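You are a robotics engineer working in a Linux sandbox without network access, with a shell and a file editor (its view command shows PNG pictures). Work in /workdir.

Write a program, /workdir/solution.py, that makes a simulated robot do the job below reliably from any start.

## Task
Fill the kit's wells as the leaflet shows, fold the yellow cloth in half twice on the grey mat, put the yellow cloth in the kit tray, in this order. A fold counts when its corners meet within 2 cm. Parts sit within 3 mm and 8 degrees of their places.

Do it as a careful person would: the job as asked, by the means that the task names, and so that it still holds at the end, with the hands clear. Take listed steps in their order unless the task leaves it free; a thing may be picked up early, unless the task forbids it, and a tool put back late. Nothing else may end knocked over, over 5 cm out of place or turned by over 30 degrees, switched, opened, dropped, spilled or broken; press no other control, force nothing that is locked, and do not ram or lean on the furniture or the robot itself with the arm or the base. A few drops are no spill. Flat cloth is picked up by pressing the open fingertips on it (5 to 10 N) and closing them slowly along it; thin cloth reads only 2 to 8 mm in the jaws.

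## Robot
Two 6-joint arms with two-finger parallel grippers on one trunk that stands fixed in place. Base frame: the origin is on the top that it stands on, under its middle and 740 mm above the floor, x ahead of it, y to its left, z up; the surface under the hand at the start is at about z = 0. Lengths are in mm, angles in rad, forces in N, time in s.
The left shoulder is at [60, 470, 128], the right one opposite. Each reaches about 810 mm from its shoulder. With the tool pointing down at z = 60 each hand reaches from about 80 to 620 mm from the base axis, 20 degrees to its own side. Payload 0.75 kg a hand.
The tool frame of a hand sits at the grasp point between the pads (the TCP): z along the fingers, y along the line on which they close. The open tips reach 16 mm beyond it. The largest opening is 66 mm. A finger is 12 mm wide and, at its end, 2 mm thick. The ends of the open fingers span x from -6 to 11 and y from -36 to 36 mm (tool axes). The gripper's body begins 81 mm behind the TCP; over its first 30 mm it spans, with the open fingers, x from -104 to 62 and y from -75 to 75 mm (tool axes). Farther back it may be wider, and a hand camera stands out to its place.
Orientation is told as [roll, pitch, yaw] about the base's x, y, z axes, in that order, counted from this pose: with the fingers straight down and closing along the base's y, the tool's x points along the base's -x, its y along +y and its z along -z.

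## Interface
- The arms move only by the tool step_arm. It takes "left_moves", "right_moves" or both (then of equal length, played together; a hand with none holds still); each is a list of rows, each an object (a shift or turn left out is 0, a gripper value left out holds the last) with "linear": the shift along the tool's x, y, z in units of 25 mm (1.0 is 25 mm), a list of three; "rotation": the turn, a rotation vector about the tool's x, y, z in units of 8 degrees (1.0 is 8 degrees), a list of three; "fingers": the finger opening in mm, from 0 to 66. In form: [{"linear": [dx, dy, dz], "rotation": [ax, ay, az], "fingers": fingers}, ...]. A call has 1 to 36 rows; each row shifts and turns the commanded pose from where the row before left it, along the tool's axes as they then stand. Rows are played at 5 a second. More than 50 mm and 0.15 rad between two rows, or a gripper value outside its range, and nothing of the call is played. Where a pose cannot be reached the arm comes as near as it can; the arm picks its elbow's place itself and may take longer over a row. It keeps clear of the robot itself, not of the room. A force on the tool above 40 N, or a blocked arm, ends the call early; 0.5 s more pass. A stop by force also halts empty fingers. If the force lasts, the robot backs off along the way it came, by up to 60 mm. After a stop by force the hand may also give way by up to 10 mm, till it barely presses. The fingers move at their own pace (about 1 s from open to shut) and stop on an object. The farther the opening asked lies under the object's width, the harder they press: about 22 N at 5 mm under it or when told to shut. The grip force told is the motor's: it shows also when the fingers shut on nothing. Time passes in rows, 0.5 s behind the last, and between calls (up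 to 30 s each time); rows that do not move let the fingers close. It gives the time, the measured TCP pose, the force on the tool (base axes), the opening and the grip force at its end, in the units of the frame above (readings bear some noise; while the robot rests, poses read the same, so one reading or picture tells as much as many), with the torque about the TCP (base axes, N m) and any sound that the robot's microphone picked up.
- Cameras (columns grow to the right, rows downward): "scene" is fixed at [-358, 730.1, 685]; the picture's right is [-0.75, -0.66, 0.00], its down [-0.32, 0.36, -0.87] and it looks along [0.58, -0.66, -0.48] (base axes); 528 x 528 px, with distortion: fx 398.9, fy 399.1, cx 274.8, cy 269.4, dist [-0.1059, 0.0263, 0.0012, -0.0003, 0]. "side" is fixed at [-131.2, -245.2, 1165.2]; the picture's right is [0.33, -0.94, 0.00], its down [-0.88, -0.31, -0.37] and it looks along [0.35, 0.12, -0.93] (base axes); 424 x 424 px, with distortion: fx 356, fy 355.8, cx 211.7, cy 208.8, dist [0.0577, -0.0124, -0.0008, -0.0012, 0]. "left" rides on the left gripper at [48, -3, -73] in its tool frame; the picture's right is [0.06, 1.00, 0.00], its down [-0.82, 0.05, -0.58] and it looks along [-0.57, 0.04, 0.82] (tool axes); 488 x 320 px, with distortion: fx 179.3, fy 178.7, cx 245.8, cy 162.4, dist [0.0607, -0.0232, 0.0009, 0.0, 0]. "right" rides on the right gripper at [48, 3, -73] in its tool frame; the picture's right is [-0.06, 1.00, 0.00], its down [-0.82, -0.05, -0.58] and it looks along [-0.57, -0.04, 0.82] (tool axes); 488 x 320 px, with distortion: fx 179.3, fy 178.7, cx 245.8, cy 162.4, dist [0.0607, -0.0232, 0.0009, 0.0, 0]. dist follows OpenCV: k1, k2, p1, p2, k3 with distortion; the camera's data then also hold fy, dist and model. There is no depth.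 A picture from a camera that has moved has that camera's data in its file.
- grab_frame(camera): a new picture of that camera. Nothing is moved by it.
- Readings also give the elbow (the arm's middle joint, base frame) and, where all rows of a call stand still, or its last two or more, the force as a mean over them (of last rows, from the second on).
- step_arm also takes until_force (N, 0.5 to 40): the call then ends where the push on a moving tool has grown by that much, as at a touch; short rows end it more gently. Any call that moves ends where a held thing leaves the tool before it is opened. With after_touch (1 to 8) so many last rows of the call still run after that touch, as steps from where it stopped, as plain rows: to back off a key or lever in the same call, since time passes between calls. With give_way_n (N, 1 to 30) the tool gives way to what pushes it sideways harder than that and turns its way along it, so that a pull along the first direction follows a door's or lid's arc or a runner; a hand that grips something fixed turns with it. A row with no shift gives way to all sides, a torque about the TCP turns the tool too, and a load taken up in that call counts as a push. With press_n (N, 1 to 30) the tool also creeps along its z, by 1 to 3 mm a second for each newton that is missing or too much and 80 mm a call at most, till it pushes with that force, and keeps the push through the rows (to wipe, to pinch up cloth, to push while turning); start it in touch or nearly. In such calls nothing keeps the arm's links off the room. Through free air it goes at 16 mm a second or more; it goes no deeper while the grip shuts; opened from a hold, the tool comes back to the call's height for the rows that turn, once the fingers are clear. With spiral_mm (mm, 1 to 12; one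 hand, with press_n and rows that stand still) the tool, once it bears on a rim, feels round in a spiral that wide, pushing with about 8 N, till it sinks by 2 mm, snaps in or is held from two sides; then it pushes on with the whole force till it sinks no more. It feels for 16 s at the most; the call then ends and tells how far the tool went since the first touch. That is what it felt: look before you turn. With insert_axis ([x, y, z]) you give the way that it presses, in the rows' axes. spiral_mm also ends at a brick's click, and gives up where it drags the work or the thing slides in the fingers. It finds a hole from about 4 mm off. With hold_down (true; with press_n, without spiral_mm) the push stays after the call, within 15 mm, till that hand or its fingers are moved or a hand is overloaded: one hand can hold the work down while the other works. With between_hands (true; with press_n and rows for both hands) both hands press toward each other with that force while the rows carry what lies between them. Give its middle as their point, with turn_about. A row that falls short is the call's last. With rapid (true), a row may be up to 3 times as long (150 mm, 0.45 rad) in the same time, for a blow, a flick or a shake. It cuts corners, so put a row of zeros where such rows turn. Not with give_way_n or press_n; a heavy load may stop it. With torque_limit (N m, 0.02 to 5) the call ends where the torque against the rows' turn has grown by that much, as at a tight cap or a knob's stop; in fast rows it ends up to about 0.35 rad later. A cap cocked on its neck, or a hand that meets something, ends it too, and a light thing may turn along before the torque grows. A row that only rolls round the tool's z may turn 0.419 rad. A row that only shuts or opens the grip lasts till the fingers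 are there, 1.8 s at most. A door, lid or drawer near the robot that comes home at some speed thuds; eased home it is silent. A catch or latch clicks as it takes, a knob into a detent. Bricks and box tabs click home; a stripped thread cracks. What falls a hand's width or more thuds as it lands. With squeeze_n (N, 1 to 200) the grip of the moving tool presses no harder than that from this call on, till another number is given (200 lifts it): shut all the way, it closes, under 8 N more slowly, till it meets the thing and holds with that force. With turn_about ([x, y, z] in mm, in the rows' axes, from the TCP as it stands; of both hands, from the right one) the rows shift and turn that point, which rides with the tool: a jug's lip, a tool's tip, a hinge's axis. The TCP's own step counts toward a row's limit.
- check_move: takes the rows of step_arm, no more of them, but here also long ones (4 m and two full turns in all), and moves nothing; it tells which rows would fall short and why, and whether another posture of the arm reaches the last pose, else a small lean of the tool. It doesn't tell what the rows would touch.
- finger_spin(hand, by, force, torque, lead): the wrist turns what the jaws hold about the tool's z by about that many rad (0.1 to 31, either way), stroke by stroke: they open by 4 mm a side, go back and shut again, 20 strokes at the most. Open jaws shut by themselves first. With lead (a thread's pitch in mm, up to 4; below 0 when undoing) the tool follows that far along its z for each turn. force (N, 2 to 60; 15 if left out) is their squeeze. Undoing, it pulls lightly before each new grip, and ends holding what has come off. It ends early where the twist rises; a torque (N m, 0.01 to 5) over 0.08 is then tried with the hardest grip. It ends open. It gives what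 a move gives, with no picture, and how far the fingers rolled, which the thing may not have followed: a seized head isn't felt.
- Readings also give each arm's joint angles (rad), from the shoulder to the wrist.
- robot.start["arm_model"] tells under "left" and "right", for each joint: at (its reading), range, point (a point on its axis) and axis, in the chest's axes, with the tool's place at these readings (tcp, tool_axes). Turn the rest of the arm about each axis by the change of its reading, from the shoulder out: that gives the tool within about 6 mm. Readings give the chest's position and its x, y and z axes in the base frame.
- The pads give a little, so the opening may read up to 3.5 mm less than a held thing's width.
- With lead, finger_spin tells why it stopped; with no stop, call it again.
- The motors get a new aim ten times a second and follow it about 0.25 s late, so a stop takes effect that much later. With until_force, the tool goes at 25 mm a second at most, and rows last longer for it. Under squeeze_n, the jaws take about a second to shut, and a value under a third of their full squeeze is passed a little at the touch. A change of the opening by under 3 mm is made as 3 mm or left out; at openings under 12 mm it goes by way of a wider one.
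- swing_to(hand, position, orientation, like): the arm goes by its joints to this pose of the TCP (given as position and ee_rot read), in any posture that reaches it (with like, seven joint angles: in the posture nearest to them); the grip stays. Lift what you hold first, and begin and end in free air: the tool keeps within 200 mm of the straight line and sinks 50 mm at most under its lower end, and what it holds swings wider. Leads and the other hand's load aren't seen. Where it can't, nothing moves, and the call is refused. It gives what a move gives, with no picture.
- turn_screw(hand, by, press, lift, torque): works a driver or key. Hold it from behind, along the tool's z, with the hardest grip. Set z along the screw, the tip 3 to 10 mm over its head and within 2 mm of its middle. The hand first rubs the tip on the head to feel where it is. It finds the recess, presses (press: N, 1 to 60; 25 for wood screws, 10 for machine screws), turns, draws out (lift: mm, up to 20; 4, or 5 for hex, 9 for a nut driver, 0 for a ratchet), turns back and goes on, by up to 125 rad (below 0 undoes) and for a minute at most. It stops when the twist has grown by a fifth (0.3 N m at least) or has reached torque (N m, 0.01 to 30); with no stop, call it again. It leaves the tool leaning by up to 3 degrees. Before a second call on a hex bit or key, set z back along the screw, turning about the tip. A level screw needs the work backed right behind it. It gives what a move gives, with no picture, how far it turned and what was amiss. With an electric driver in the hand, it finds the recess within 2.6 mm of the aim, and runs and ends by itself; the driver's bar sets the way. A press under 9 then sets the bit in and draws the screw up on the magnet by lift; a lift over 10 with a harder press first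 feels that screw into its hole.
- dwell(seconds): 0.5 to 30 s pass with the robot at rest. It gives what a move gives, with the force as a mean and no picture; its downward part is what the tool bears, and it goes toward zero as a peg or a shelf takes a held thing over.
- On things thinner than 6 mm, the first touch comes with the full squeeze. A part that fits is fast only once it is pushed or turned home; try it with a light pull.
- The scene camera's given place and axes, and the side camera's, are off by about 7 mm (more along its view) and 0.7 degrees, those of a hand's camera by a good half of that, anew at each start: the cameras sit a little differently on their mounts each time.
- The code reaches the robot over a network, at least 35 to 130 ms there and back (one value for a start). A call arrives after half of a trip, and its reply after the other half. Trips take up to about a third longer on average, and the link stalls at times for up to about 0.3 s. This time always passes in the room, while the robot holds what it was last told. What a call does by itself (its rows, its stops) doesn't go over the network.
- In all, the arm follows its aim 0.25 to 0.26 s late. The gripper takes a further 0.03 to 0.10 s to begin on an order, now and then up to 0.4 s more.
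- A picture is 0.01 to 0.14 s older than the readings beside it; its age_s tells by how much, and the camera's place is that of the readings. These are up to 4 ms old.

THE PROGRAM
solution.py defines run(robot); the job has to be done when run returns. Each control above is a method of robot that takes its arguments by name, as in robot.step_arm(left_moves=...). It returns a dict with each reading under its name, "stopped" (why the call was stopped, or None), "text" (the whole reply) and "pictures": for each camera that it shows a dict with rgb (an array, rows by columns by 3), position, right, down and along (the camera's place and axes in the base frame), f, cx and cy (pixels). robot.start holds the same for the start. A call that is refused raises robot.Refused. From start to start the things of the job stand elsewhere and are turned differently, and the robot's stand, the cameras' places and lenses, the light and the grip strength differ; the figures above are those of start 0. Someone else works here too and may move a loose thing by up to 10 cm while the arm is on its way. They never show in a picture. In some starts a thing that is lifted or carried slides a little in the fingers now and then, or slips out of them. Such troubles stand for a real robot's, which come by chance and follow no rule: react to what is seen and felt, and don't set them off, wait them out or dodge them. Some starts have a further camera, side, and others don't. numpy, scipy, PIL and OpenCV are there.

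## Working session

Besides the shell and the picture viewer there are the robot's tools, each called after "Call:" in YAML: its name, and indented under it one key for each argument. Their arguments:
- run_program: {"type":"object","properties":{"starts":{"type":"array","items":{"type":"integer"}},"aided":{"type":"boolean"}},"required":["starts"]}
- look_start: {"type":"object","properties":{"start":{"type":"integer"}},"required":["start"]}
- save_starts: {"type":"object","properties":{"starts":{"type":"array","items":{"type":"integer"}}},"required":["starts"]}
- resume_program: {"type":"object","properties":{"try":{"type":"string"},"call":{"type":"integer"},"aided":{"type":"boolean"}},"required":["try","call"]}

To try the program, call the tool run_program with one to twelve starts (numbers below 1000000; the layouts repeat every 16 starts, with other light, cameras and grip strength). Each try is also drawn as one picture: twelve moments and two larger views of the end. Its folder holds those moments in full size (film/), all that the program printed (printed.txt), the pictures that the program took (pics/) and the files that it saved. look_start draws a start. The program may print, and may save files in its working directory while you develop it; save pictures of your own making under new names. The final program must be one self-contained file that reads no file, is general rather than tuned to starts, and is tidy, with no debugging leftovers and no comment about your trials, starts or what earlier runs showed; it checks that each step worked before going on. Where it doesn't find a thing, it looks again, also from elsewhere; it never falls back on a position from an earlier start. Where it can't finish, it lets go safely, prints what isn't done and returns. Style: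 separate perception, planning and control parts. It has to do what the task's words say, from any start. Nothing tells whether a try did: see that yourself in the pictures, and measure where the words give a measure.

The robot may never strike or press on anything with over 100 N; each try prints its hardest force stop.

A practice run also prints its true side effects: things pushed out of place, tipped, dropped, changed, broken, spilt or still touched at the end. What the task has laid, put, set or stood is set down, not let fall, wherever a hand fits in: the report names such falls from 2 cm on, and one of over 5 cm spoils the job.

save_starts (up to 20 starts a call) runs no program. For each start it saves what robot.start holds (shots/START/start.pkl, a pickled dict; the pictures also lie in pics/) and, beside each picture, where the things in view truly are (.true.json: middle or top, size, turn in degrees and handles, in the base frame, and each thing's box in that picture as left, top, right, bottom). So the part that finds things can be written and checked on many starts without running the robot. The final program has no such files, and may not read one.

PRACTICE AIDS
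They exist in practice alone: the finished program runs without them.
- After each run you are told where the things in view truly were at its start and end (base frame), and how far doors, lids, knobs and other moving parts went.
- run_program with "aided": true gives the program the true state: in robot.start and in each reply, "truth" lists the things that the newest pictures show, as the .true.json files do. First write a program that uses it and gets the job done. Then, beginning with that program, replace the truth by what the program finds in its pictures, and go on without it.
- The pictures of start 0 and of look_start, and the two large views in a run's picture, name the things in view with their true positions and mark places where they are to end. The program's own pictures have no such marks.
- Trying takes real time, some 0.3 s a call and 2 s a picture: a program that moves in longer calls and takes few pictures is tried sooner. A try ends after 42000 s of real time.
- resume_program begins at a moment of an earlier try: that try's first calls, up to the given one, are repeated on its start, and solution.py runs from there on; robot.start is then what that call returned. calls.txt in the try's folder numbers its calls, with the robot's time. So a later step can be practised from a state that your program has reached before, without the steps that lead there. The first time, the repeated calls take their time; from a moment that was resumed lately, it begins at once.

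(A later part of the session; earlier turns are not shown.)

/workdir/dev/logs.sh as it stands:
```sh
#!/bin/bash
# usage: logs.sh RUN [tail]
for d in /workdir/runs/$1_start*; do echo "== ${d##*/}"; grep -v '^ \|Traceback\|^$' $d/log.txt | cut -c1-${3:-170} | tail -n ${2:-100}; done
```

Call:
run_program:
  starts: [0,3,4,5,7,9,10,12]
  aided: true

```text
start 0: the program ran to its end; ended at 155 s after 116 calls; force stops 0; side effects: none; picture: runs/011_start0/film.png
truly, at the start (base frame, mm): swab tube middle [387.0, -113.0, 42.0], turned -172.0 degrees; air blower middle [360.0, -43.0, 49.0], turned 151.0 degrees; dust brush middle [282.0, -16.0, 35.0], turned 162.0 degrees; spray bottle middle [383.0, -176.0, 51.0], turned 110.0 degrees; putty jar middle [234.0, -447.0, 23.0], turned 171.0 degrees; yellow cloth middle [123.0, 81.0, 19.0], its own corners [[64.0, 159.0, 2.0], [108.0, 85.0, 1.0], [104.0, -70.0, 18.0], [218.0, 158.0, 1.0]], 34% lying open; grey mat top [272.0, -70.0, 0.0], turned -90.0 degrees; kit tray top [93.0, -220.0, 4.0], turned -90.0 degrees; kit tray middle [125.0, -220.0, 15.0], turned -90.0 degrees; leaflet middle [526.0, -70.0, 133.0], turned -90.0 degrees; scrap tray middle [237.0, 685.0, 12.0], turned -90.0 degrees; leaflet middle [436.0, 860.0, 133.0], turned -90.0 degrees
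truly, at the end (base frame, mm): swab tube middle [225.0, -278.0, 46.0], turned -157.0 degrees; air blower middle [225.0, -230.0, 53.0], turned 151.0 degrees; dust brush middle [225.0, -320.0, 39.0], turned 133.0 degrees; spray bottle middle [227.0, -122.0, 55.0], turned 126.0 degrees; putty jar middle [225.0, -175.0, 27.0], turned -139.0 degrees; yellow cloth middle [123.0, 81.0, 19.0], its own corners [[64.0, 159.0, 2.0], [108.0, 85.0, 1.0], [104.0, -70.0, 18.0], [218.0, 158.0, 1.0]], 34% lying open; grey mat top [272.0, -70.0, 0.0], turned -90.0 degrees; kit tray top [93.0, -220.0, 4.0], turned -90.0 degrees; kit tray middle [125.0, -220.0, 15.0], turned -90.0 degrees; leaflet middle [526.0, -70.0, 133.0], turned -90.0 degrees; scrap tray middle [237.0, 685.0, 12.0], turned -90.0 degrees

start 3: the program ran to its end; ended at 160 s after 114 calls; force stops 0; side effects: none; picture: runs/011_start3/film.png
truly, at the start (base frame, mm): swab tube middle [306.0, 11.0, 42.0], turned -102.0 degrees; air blower middle [336.0, -263.0, 49.0], turned 91.0 degrees; dust brush middle [398.0, -360.0, 35.0], turned -177.0 degrees; spray bottle middle [311.0, -344.0, 51.0], turned -143.0 degrees; putty jar middle [416.0, -433.0, 23.0], turned -75.0 degrees; yellow cloth middle [233.0, 100.0, 22.0], its own corners [[152.0, 150.0, 5.0], [220.0, 94.0, 1.0], [197.0, 60.0, 22.0], [280.0, 206.0, 1.0]], 24% lying open; grey mat top [272.0, -70.0, 0.0], turned -90.0 degrees; kit tray top [93.0, -220.0, 4.0], turned -90.0 degrees; kit tray middle [125.0, -220.0, 15.0], turned -90.0 degrees; leaflet middle [527.0, -95.0, 133.0], turned -91.0 degrees; scrap tray middle [237.0, 685.0, 12.0], turned -90.0 degrees; leaflet middle [436.0, 860.0, 133.0], turned -90.0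 degrees
truly, at the end (base frame, mm): swab tube middle [225.0, -278.0, 46.0], turned -117.0 degrees; air blower middle [225.0, -230.0, 53.0], turned 106.0 degrees; dust brush middle [225.0, -320.0, 39.0], turned -163.0 degrees; spray bottle middle [226.0, -120.0, 55.0], turned -96.0 degrees; putty jar middle [227.0, -175.0, 27.0], turned -14.0 degrees; yellow cloth middle [233.0, 100.0, 22.0], its own corners [[152.0, 150.0, 5.0], [220.0, 94.0, 1.0], [197.0, 60.0, 22.0], [280.0, 206.0, 1.0]], 24% lying open; grey mat top [272.0, -70.0, 0.0], turned -90.0 degrees; kit tray top [93.0, -220.0, 4.0], turned -90.0 degrees; kit tray middle [125.0, -220.0, 15.0], turned -90.0 degrees; leaflet middle [527.0, -95.0, 133.0], turned -91.0 degrees; scrap tray middle [237.0, 685.0, 12.0], turned -90.0 degrees

start 4: the program ran to its end; ended at 157 s after 118 calls; force stops 0; side effects: none; picture: runs/011_start4/film.png
truly, at the start (base frame, mm): swab tube middle [264.0, -8.0, 42.0], turned 162.0 degrees; air blower middle [323.0, -110.0, 49.0], turned -92.0 degrees; dust brush middle [325.0, -4.0, 35.0], turned -9.0 degrees; spray bottle middle [334.0, -186.0, 51.0], turned 121.0 degrees; putty jar middle [325.0, -302.0, 23.0], turned 23.0 degrees; yellow cloth middle [151.0, 102.0, 20.0], its own corners [[68.0, 150.0, 6.0], [132.0, 86.0, 1.0], [170.0, -30.0, 27.0], [228.0, 200.0, 1.0]], 31% lying open; grey mat top [272.0, -70.0, 0.0], turned -90.0 degrees; kit tray top [93.0, -220.0, 4.0], turned -90.0 degrees; leaflet middle [500.0, -136.0, 133.0], turned -92.0 degrees; kit tray middle [125.0, -220.0, 15.0], turned -90.0 degrees
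truly, at the end (base frame, mm): swab tube middle [226.0, -278.0, 46.0], turned 147.0 degrees; air blower middle [225.0, -230.0, 53.0], turned -91.0 degrees; dust brush middle [225.0, -319.0, 39.0], turned -39.0 degrees; spray bottle middle [227.0, -122.0, 55.0], turned 136.0 degrees; putty jar middle [226.0, -175.0, 27.0], turned 45.0 degrees; yellow cloth middle [151.0, 102.0, 20.0], its own corners [[68.0, 150.0, 6.0], [132.0, 86.0, 1.0], [170.0, -30.0, 27.0], [228.0, 200.0, 1.0]], 31% lying open; grey mat top [272.0, -70.0, 0.0], turned -90.0 degrees; kit tray top [93.0, -220.0, 4.0], turned -90.0 degrees; kit tray middle [125.0, -220.0, 15.0], turned -90.0 degrees; leaflet middle [500.0, -136.0, 133.0], turned -92.0 degrees; scrap tray middle [237.0, 685.0, 12.0], turned -90.0 degrees

start 5: the program ran to its end; ended at 145 s after 110 calls; force stops 0; side effects: none; picture: runs/011_start5/film.png
truly, at the start (base frame, mm): swab tube middle [354.0, -346.0, 42.0], turned 5.0 degrees; air blower middle [310.0, -440.0, 49.0], turned -113.0 degrees; dust brush middle [347.0, -68.0, 35.0], turned -154.0 degrees; spray bottle middle [374.0, -245.0, 51.0], turned -150.0 degrees; putty jar middle [298.0, -242.0, 23.0], turned -179.0 degrees; yellow cloth middle [220.0, 62.0, 23.0], its own corners [[167.0, 145.0, 7.0], [204.0, 58.0, 1.0], [152.0, 38.0, 1.0], [315.0, 104.0, 1.0]], 23% lying open; grey mat top [272.0, -70.0, 0.0], turned -90.0 degrees; kit tray top [93.0, -220.0, 4.0], turned -90.0 degrees; kit tray middle [125.0, -220.0, 15.0], turned -90.0 degrees; scrap tray middle [237.0, 685.0, 12.0], turned -90.0 degrees; leaflet middle [524.0, -128.0, 133.0], turned -93.0 degrees; leaflet middle [436.0, 860.0, 133.0], turned -90.0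 degrees; new charging board middle [107.0, 700.0, 15.0], turned -90.0 degrees; parts board middle [107.0, 700.0, 7.0], turned -90.0 degrees
truly, at the end (base frame, mm): swab tube middle [226.0, -277.0, 46.0], turned 35.0 degrees; air blower middle [225.0, -230.0, 53.0], turned -67.0 degrees; dust brush middle [225.0, -320.0, 39.0], turned -169.0 degrees; spray bottle middle [227.0, -121.0, 55.0], turned -120.0 degrees; putty jar middle [226.0, -175.0, 27.0], turned 120.0 degrees; yellow cloth middle [220.0, 62.0, 23.0], its own corners [[167.0, 145.0, 7.0], [204.0, 58.0, 1.0], [152.0, 38.0, 1.0], [315.0, 104.0, 1.0]], 23% lying open; grey mat top [272.0, -70.0, 0.0], turned -90.0 degrees; kit tray top [93.0, -220.0, 4.0], turned -90.0 degrees; kit tray middle [125.0, -220.0, 15.0], turned -90.0 degrees; leaflet middle [524.0, -128.0, 133.0], turned -93.0 degrees; scrap tray middle [237.0, 685.0, 12.0], turned -90.0 degrees

start 7: the program ran to its end; ended at 166 s after 124 calls; force stops 0; side effects: none; picture: runs/011_start7/film.png
truly, at the start (base frame, mm): swab tube middle [296.0, -68.0, 42.0], turned -47.0 degrees; air blower middle [362.0, -46.0, 49.0], turned -31.0 degrees; dust brush middle [352.0, -259.0, 35.0], turned -70.0 degrees; spray bottle middle [447.0, -370.0, 51.0], turned 78.0 degrees; putty jar middle [334.0, -174.0, 23.0], turned 36.0 degrees; yellow cloth middle [201.0, 108.0, 19.0], its own corners [[154.0, 202.0, 27.0], [191.0, 116.0, 1.0], [152.0, 33.0, 15.0], [283.0, 182.0, 1.0]], 31% lying open; grey mat top [272.0, -70.0, 0.0], turned -90.0 degrees; kit tray top [93.0, -220.0, 4.0], turned -90.0 degrees; leaflet middle [526.0, -93.0, 133.0], turned -90.0 degrees; kit tray middle [125.0, -220.0, 15.0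], turned -90.0 degrees
truly, at the end (base frame, mm): swab tube middle [225.0, -278.0, 46.0], turned -62.0 degrees; air blower middle [225.0, -229.0, 53.0], turned -30.0 degrees; dust brush middle [225.0, -320.0, 39.0], turned -69.0 degrees; spray bottle middle [226.0, -121.0, 55.0], turned 123.0 degrees; putty jar middle [226.0, -175.0, 27.0], turned 50.0 degrees; yellow cloth middle [201.0, 108.0, 19.0], its own corners [[154.0, 202.0, 27.0], [191.0, 116.0, 1.0], [152.0, 33.0, 15.0], [283.0, 182.0, 1.0]], 31% lying open; grey mat top [272.0, -70.0, 0.0], turned -90.0 degrees; kit tray top [93.0, -220.0, 4.0], turned -90.0 degrees; kit tray middle [125.0, -220.0, 15.0], turned -90.0 degrees; leaflet middle [526.0, -93.0, 133.0], turned -90.0 degrees

start 9: the program ran to its end; ended at 160 s after 126 calls; force stops 0; side effects: none; picture: runs/011_start9/film.png
truly, at the start (base frame, mm): swab tube middle [353.0, -131.0, 42.0], turned 37.0 degrees; air blower middle [362.0, -301.0, 49.0], turned -117.0 degrees; dust brush middle [324.0, -407.0, 35.0], turned 98.0 degrees; spray bottle middle [355.0, 51.0, 51.0], turned -41.0 degrees; putty jar middle [282.0, -473.0, 23.0], turned -63.0 degrees; yellow cloth middle [197.0, 106.0, 20.0], its own corners [[131.0, 180.0, 4.0], [184.0, 104.0, 1.0], [154.0, 90.0, 33.0], [279.0, 196.0, 1.0]], 25% lying open; grey mat top [272.0, -70.0, 0.0], turned -90.0 degrees; kit tray top [93.0, -220.0, 4.0], turned -90.0 degrees; scrap tray middle [237.0, 685.0, 12.0], turned -90.0 degrees; kit tray middle [125.0, -220.0, 15.0], turned -90.0 degrees; leaflet middle [436.0, 860.0, 133.0], turned -90.0 degrees; leaflet middle [511.0, -96.0, 133.0], turned -92.0 degrees; parts board middle [107.0, 700.0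, 7.0], turned -90.0 degrees
truly, at the end (base frame, mm): swab tube middle [225.0, -280.0, 46.0], turned 33.0 degrees; air blower middle [225.0, -232.0, 53.0], turned -147.0 degrees; dust brush middle [225.0, -321.0, 39.0], turned 128.0 degrees; spray bottle middle [227.0, -124.0, 55.0], turned -42.0 degrees; putty jar middle [225.0, -177.0, 27.0], turned -3.0 degrees; yellow cloth middle [197.0, 106.0, 20.0], its own corners [[131.0, 180.0, 4.0], [184.0, 104.0, 1.0], [154.0, 90.0, 33.0], [279.0, 196.0, 1.0]], 25% lying open; grey mat top [272.0, -70.0, 0.0], turned -90.0 degrees; kit tray top [93.0, -221.0, 4.0], turned -90.0 degrees; kit tray middle [125.0, -221.0, 15.0], turned -90.0 degrees; leaflet middle [511.0, -96.0, 133.0], turned -92.0 degrees; scrap tray middle [237.0, 685.0, 12.0], turned -90.0 degrees

start 10: the program ran to its end; ended at 148 s after 119 calls; force stops 0; side effects: none; picture: runs/011_start10/film.png
truly, at the start (base frame, mm): swab tube middle [300.0, -216.0, 42.0], turned 75.0 degrees; air blower middle [318.0, -405.0, 49.0], turned -74.0 degrees; dust brush middle [353.0, -128.0, 35.0], turned -60.0 degrees; spray bottle middle [329.0, -300.0, 51.0], turned -113.0 degrees; putty jar middle [378.0, -214.0, 23.0], turned -69.0 degrees; yellow cloth middle [139.0, 89.0, 23.0], its own corners [[79.0, 157.0, 14.0], [120.0, 85.0, 1.0], [68.0, 62.0, 7.0], [245.0, 115.0, 1.0]], 23% lying open; grey mat top [272.0, -70.0, 0.0], turned -90.0 degrees; kit tray top [93.0, -220.0, 4.0], turned -90.0 degrees; scrap tray middle [237.0, 685.0, 12.0], turned -90.0 degrees; kit tray middle [125.0, -220.0, 15.0], turned -90.0 degrees; leaflet middle [533.0, -81.0, 133.0], turned -90.0 degrees; leaflet middle [436.0,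 860.0, 133.0], turned -90.0 degrees
truly, at the end (base frame, mm): swab tube middle [225.0, -278.0, 46.0], turned 75.0 degrees; air blower middle [225.0, -230.0, 53.0], turned -29.0 degrees; dust brush middle [226.0, -320.0, 39.0], turned -76.0 degrees; spray bottle middle [226.0, -121.0, 55.0], turned -83.0 degrees; putty jar middle [226.0, -173.0, 27.0], turned -99.0 degrees; yellow cloth middle [139.0, 89.0, 23.0], its own corners [[79.0, 157.0, 14.0], [120.0, 85.0, 1.0], [68.0, 62.0, 7.0], [245.0, 115.0, 1.0]], 23% lying open; grey mat top [272.0, -70.0, 0.0], turned -90.0 degrees; kit tray top [93.0, -220.0, 4.0], turned -90.0 degrees; kit tray middle [125.0, -220.0, 15.0], turned -90.0 degrees; leaflet middle [533.0, -81.0, 133.0], turned -90.0 degrees; scrap tray middle [237.0, 685.0, 12.0], turned -90.0 degrees

start 12: the program ran to its end; ended at 190 s after 146 calls; force stops 0; side effects: none; picture: runs/011_start12/film.png
truly, at the start (base frame, mm): swab tube middle [353.0, 23.0, 42.0], turned 160.0 degrees; air blower middle [311.0, -51.0, 49.0], turned -8.0 degrees; dust brush middle [331.0, -145.0, 35.0], turned 135.0 degrees; spray bottle middle [376.0, -217.0, 51.0], turned -71.0 degrees; putty jar middle [376.0, -402.0, 23.0], turned -127.0 degrees; yellow cloth middle [113.0, 116.0, 20.0], its own corners [[45.0, 178.0, 4.0], [105.0, 121.0, 1.0], [67.0, 81.0, 35.0], [168.0, 216.0, 1.0]], 27% lying open; grey mat top [272.0, -70.0, 0.0], turned -90.0 degrees; kit tray top [93.0, -220.0, 4.0], turned -90.0 degrees; leaflet middle [528.0, -72.0, 133.0], turned -91.0 degrees; kit tray middle [125.0, -220.0, 15.0], turned -90.0 degrees
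truly, at the end (base frame, mm): swab tube middle [223.0, -279.0, 46.0], turned 145.0 degrees; air blower middle [223.0, -231.0, 53.0], turned -9.0 degrees; dust brush middle [222.0, -321.0, 39.0], turned 118.0 degrees; spray bottle middle [226.0, -123.0, 55.0], turned -43.0 degrees; putty jar middle [224.0, -176.0, 27.0], turned -83.0 degrees; yellow cloth middle [113.0, 116.0, 20.0], its own corners [[45.0, 178.0, 4.0], [105.0, 121.0, 1.0], [67.0, 81.0, 35.0], [168.0, 216.0, 1.0]], 27% lying open; grey mat top [272.0, -70.0, 0.0], turned -90.0 degrees; kit tray top [91.0, -220.0, 4.0], turned -90.0 degrees; kit tray middle [123.0, -220.0, 15.0], turned -90.0 degrees; leaflet middle [528.0, -72.0, 133.0], turned -91.0 degrees; scrap tray middle [237.0, 685.0, 12.0], turned -90.0 degrees
```

```bash
cd /workdir; cp -r src /tmp/src_011; dev/logs.sh 011 | grep -c down; for s in 9 12 7; do echo == $s; grep 'STOP\|again\|down\|held\|tray\|real' runs/011_start$s/log.txt | cut -c1-110; done; cat runs/011_start*/log.txt | grep held | awk '{print $0}' | cut -c1-80 | grep -v '\[ *-\?[01]\.[0-9]* \+-\?[01]\.[0-9]* \+-\?[012]\.[0-9]* *\] '
```

```text
51
== 9
[27 25s] miss [371, 2373] tray [ 119.9 -217.9    0. ] -0.24 leaflet [507.5 -96.    0. ] -1.2
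[36 48s] held [-0.3  0.3  1.2] [-0.3 -0.2 -0. ] 24.5
[36 48s] tray [ 0.1 -0.7  0. ]
[40 53s] down [-0.8 -0.9 23.9] [-0.1  0.4  0.8] 24.5
[42 54s] held [ 2.5  0.2 -0.8] [-0.   2.4  0. ] 24.5
[42 54s] tray [-0.1 -0.1  0. ]
[48 61s] down [-0.3  1.   1.2] [ 1.5  0.8 -0.5] 24.5
[61 78s] held [-0.1  0.1 -2.1] [ 0. -1.  0.] 34.2
[61 78s] tray [0.1 1.  0. ]
[64 83s] down [-1.   1.1  2. ] [ 0.4  1.5 -1. ] 34.2
[77 99s] held [ 1.6 -0.2 -2.5] [0.  0.1 0. ] 19.4
[77 99s] tray [ 0.2 -1.7  0. ]
[80 103s] down [1. 0. 2.] [ 0.6  0.  -0.8] 19.4
[95 121s] held [-0.5 -0.2  0.5] [ 0.1 -0.5  0. ] 30.6
[95 121s] tray [-0.   0.3  0. ]
[97 124s] down [-2.4  0.1 20.2] [ 1.1  2.8 -4.3] 30.2
[99 126s] held [-0.9  0.   0.2] [-0.2 -0.7  0. ] 30.2
[99 126s] tray [ 0.1 -1.3  0. ]
[105 133s] down [ 0.3 -1.2  1.4] [-0.9 -1.1 -1.3] 30.2
[119 151s] held [-1.   0.1 -2.4] [ 0.1 -1.3  0. ] 43.2
[119 151s] tray [-0.5  0.1  0. ]
[122 156s] down [-0.3  0.8  1.3] [-0.7  0.9 -1.6] 43.2
[126 160s] real 427
== 12
[27 26s] miss [392, 2286] tray [ 133.5 -217.8    0. ] 0.06 leaflet [537.5 -70.    0. ] -0.6
[36 51s] held [-5.4 -0.3  0.7] [ 0.3 -4.5  0. ] 24.7
[36 51s] tray [ 0.  -0.7  0. ]
[41 58s] down [ 1.4  0.8 -1.9] [ 2.2  1.4 -2.3] 24.7
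[51 73s] held [2.4 0.  1.8] [0.3 1.6 0. ] 32.7
[51 73s] tray [0.4 1.3 0. ]
[54 79s] down [ 1.3 -0.7  3.2] [-1.1 -1.2 -0.2] 32.7
[67 95s] held [ 1.3 -0.2 -2.5] [-0.1  0.3 -0. ] 19.8
[67 95s] tray [ 0.2 -0.4  0. ]
[73 101s] down [ 0.9 -1.9 25.7] [ 1.7  1.8 -1.7] 19.8
[75 102s] held [-1.8  0.2 -1.8] [ 0.2 -3.9  0. ] 19.8
[75 102s] tray [0.  0.2 0. ]
[81 108s] down [ 0.5 -0.9 27.3] [ 2.6  2.3 -1.7] 19.8
[83 109s] held [-0.3 -0.1 -1.1] [ 0.5 -1.3  0. ] 19.8
[83 109s] tray [-0.  -0.2  0. ]
[87 114s] down [ 0.7 -1.9 25.6] [ 1.   1.  -5.5] 19.8
[89 114s] held [ 0.2 -0.2 -0.4] [ 0.1  0.3 -0. ] 19.8
[89 114s] tray [-0.5 -0.4  0. ]
[95 121s] down [ 0.1 -2.2 27.3] [ 3.3  1.7 -3. ] 19.8
[97 122s] held [ 0.2  0.4 -0.5] [ 0.1 -0.1  0. ] 19.8
[97 122s] tray [-1.1  0.2  0. ]
[102 128s] down [-0.4  0.1  5.8] [ 1.   1.7 -1.7] 19.8
[114 148s] held [ 0.   0.6 -2.1] [ 0.2 -0.8 -0. ] 30.8
[114 148s] tray [ 0.4 -0.2  0. ]
[119 154s] down [-1.7  1.  25.1] [-2.3 -4.   0. ] 30.8
[121 155s] held [-0.3  0.1 -0.6] [-0.1 -0.1 -0. ] 30.8
[121 155s] tray [-0.2 -0.1  0. ]
[126 161s] down [ 0.1  1.5 -1.1] [-0.7  0.2 -1.9] 30.8
[138 180s] held [ 0.5  0.2 -2. ] [ 0.1 -0.5 -0. ] 43.3
[138 180s] tray [-0.7 -0.9  0. ]
[142 185s] down [-0.4  1.1  1.6] [ 1.3  1.5 -1.3] 43.3
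[146 189s] real 482
== 7
[27 24s] miss [410, 2342] tray [ 130.2 -216.9    0. ] 0.17 leaflet [533.  -86.7   0. ] 0.4
[36 48s] held [-0.3  0.5 -0. ] [-0.7 -0.2  0. ] 24.5
[36 48s] tray [ 0.1 -0.2  0. ]
[38 52s] down [-1.1  0.7  0.5] [-0.1 -0.4 -2.3] 24.5
[52 70s] held [ 0.9 -0.2 -1.1] [-0.   0.2  0. ] 35.3
[52 70s] tray [0.2 1.3 0. ]
[58 79s] down [ 0.3 -0.7 -2.5] [0.3 1.2 0.1] 35.3
[70 97s] held [ 1.4  0.1 -1.8] [-0.1  0.3  0. ] 19.6
[70 97s] tray [ 0.  -2.3  0. ]
[74 102s] down [0.1 0.5 1.7] [ 0.9  0.2 -1.6] 19.6
[86 123s] held [-0.5  0.6 -3. ] [-0.3 -0.7  0. ] 30.4
[86 123s] tray [-0.5  2.4  0. ]
[91 130s] down [ 1.2 -0.2  1.3] [-1.5 -1.9  0.1] 30.4
[102 144s] held [ 0.8 -0.4 -2. ] [ 0.3 -0.7 -0. ] 43.0
[102 144s] tray [ 0.2 -2.5  0. ]
[107 149s] down [-0.3 -0.3 21.7] [-1.3 -0.7 -3.7] 43.0
[109 150s] held [-0.8  0.2 -0.3] [ 0.1 -0.2 -0. ] 43.0
[109 150s] tray [-0.1  0.4  0. ]
[113 155s] down [-1.8  0.8 24.4] [ 1.6  2.  -0.2] 43.0
[115 155s] held [2.3 0.  0.1] [-0.3  3.3 -0. ] 43.0
[115 155s] tray [ 0.1 -0.4  0. ]
[120 162s] down [ 0.5 -0.3  1.5] [ 0.1 -1.5 -0.6] 43.0
[124 166s] real 449
[36 51s] held [-5.4 -0.3  0.7] [ 0.3 -4.5  0. ] 24.7
[93 128s] STOP stopped in row 7 (right hand): the held thing left the tool; the 
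[115 155s] held [2.3 0.  0.1] [-0.3  3.3 -0. ] 43.0
[42 54s] held [ 2.5  0.2 -0.8] [-0.   2.4  0. ] 24.5
```

```bash
cd /workdir && wc -l src/*.py dev/*.py && cat solution.py
```

```text
   230 src/10_geometry.py
    55 src/20_parts.py
   208 src/30_views.py
   173 src/35_scene.py
   119 src/40_find_parts.py
   167 src/50_paths.py
   141 src/60_control.py
    36 src/80_job.py
   137 src/82_kit.py
    39 dev/an.py
    27 dev/ana.py
     2 dev/build.py
    13 dev/calall.py
     8 dev/e2.py
    63 dev/errfit.py
    42 dev/fingerfit.py
    20 dev/fr.py
    32 dev/harness.py
    82 dev/lib.py
    49 dev/proffit.py
  1269 dev/prog.py
    32 dev/trayba.py
    76 dev/trayfit.py
  3020 total
import sys; sys.path.insert(0,'/workdir/dev')
from harness import *
from prog import *
def body(r):
    d=Driver(r)
    scene,views,miss=survey(d)
    r.say('miss',miss,'tray',scene.tray.p,round(scene.tray.yaw/DEG,2),'leaflet',scene.leaflet.p,round(scene.leaflet.yaw/DEG,1))
    r.keep['arms']=d.arms; r.keep['scene']=scene
    tc=r.truth['kit tray']['centre']; off=scene.tray*placed(tc[0],tc[1],0).inverse()
    for part in PARTS:
        p=search_part(views,part,scene); c=off(at_height(r.truth[part.name]['centre'],0))
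        r.say(part.name,p and p.p-c); scene.parts[part]=p or Pose(c)
    d.move({'left':tool_pose([280,300,200],-60*DEG)})
    k=Kit(d,scene)
    for part in PARTS: k.fill(part)
    k.move(tool_pose([230,-330,200],60*DEG)); d.look('right')
run=harnessed(body)
```

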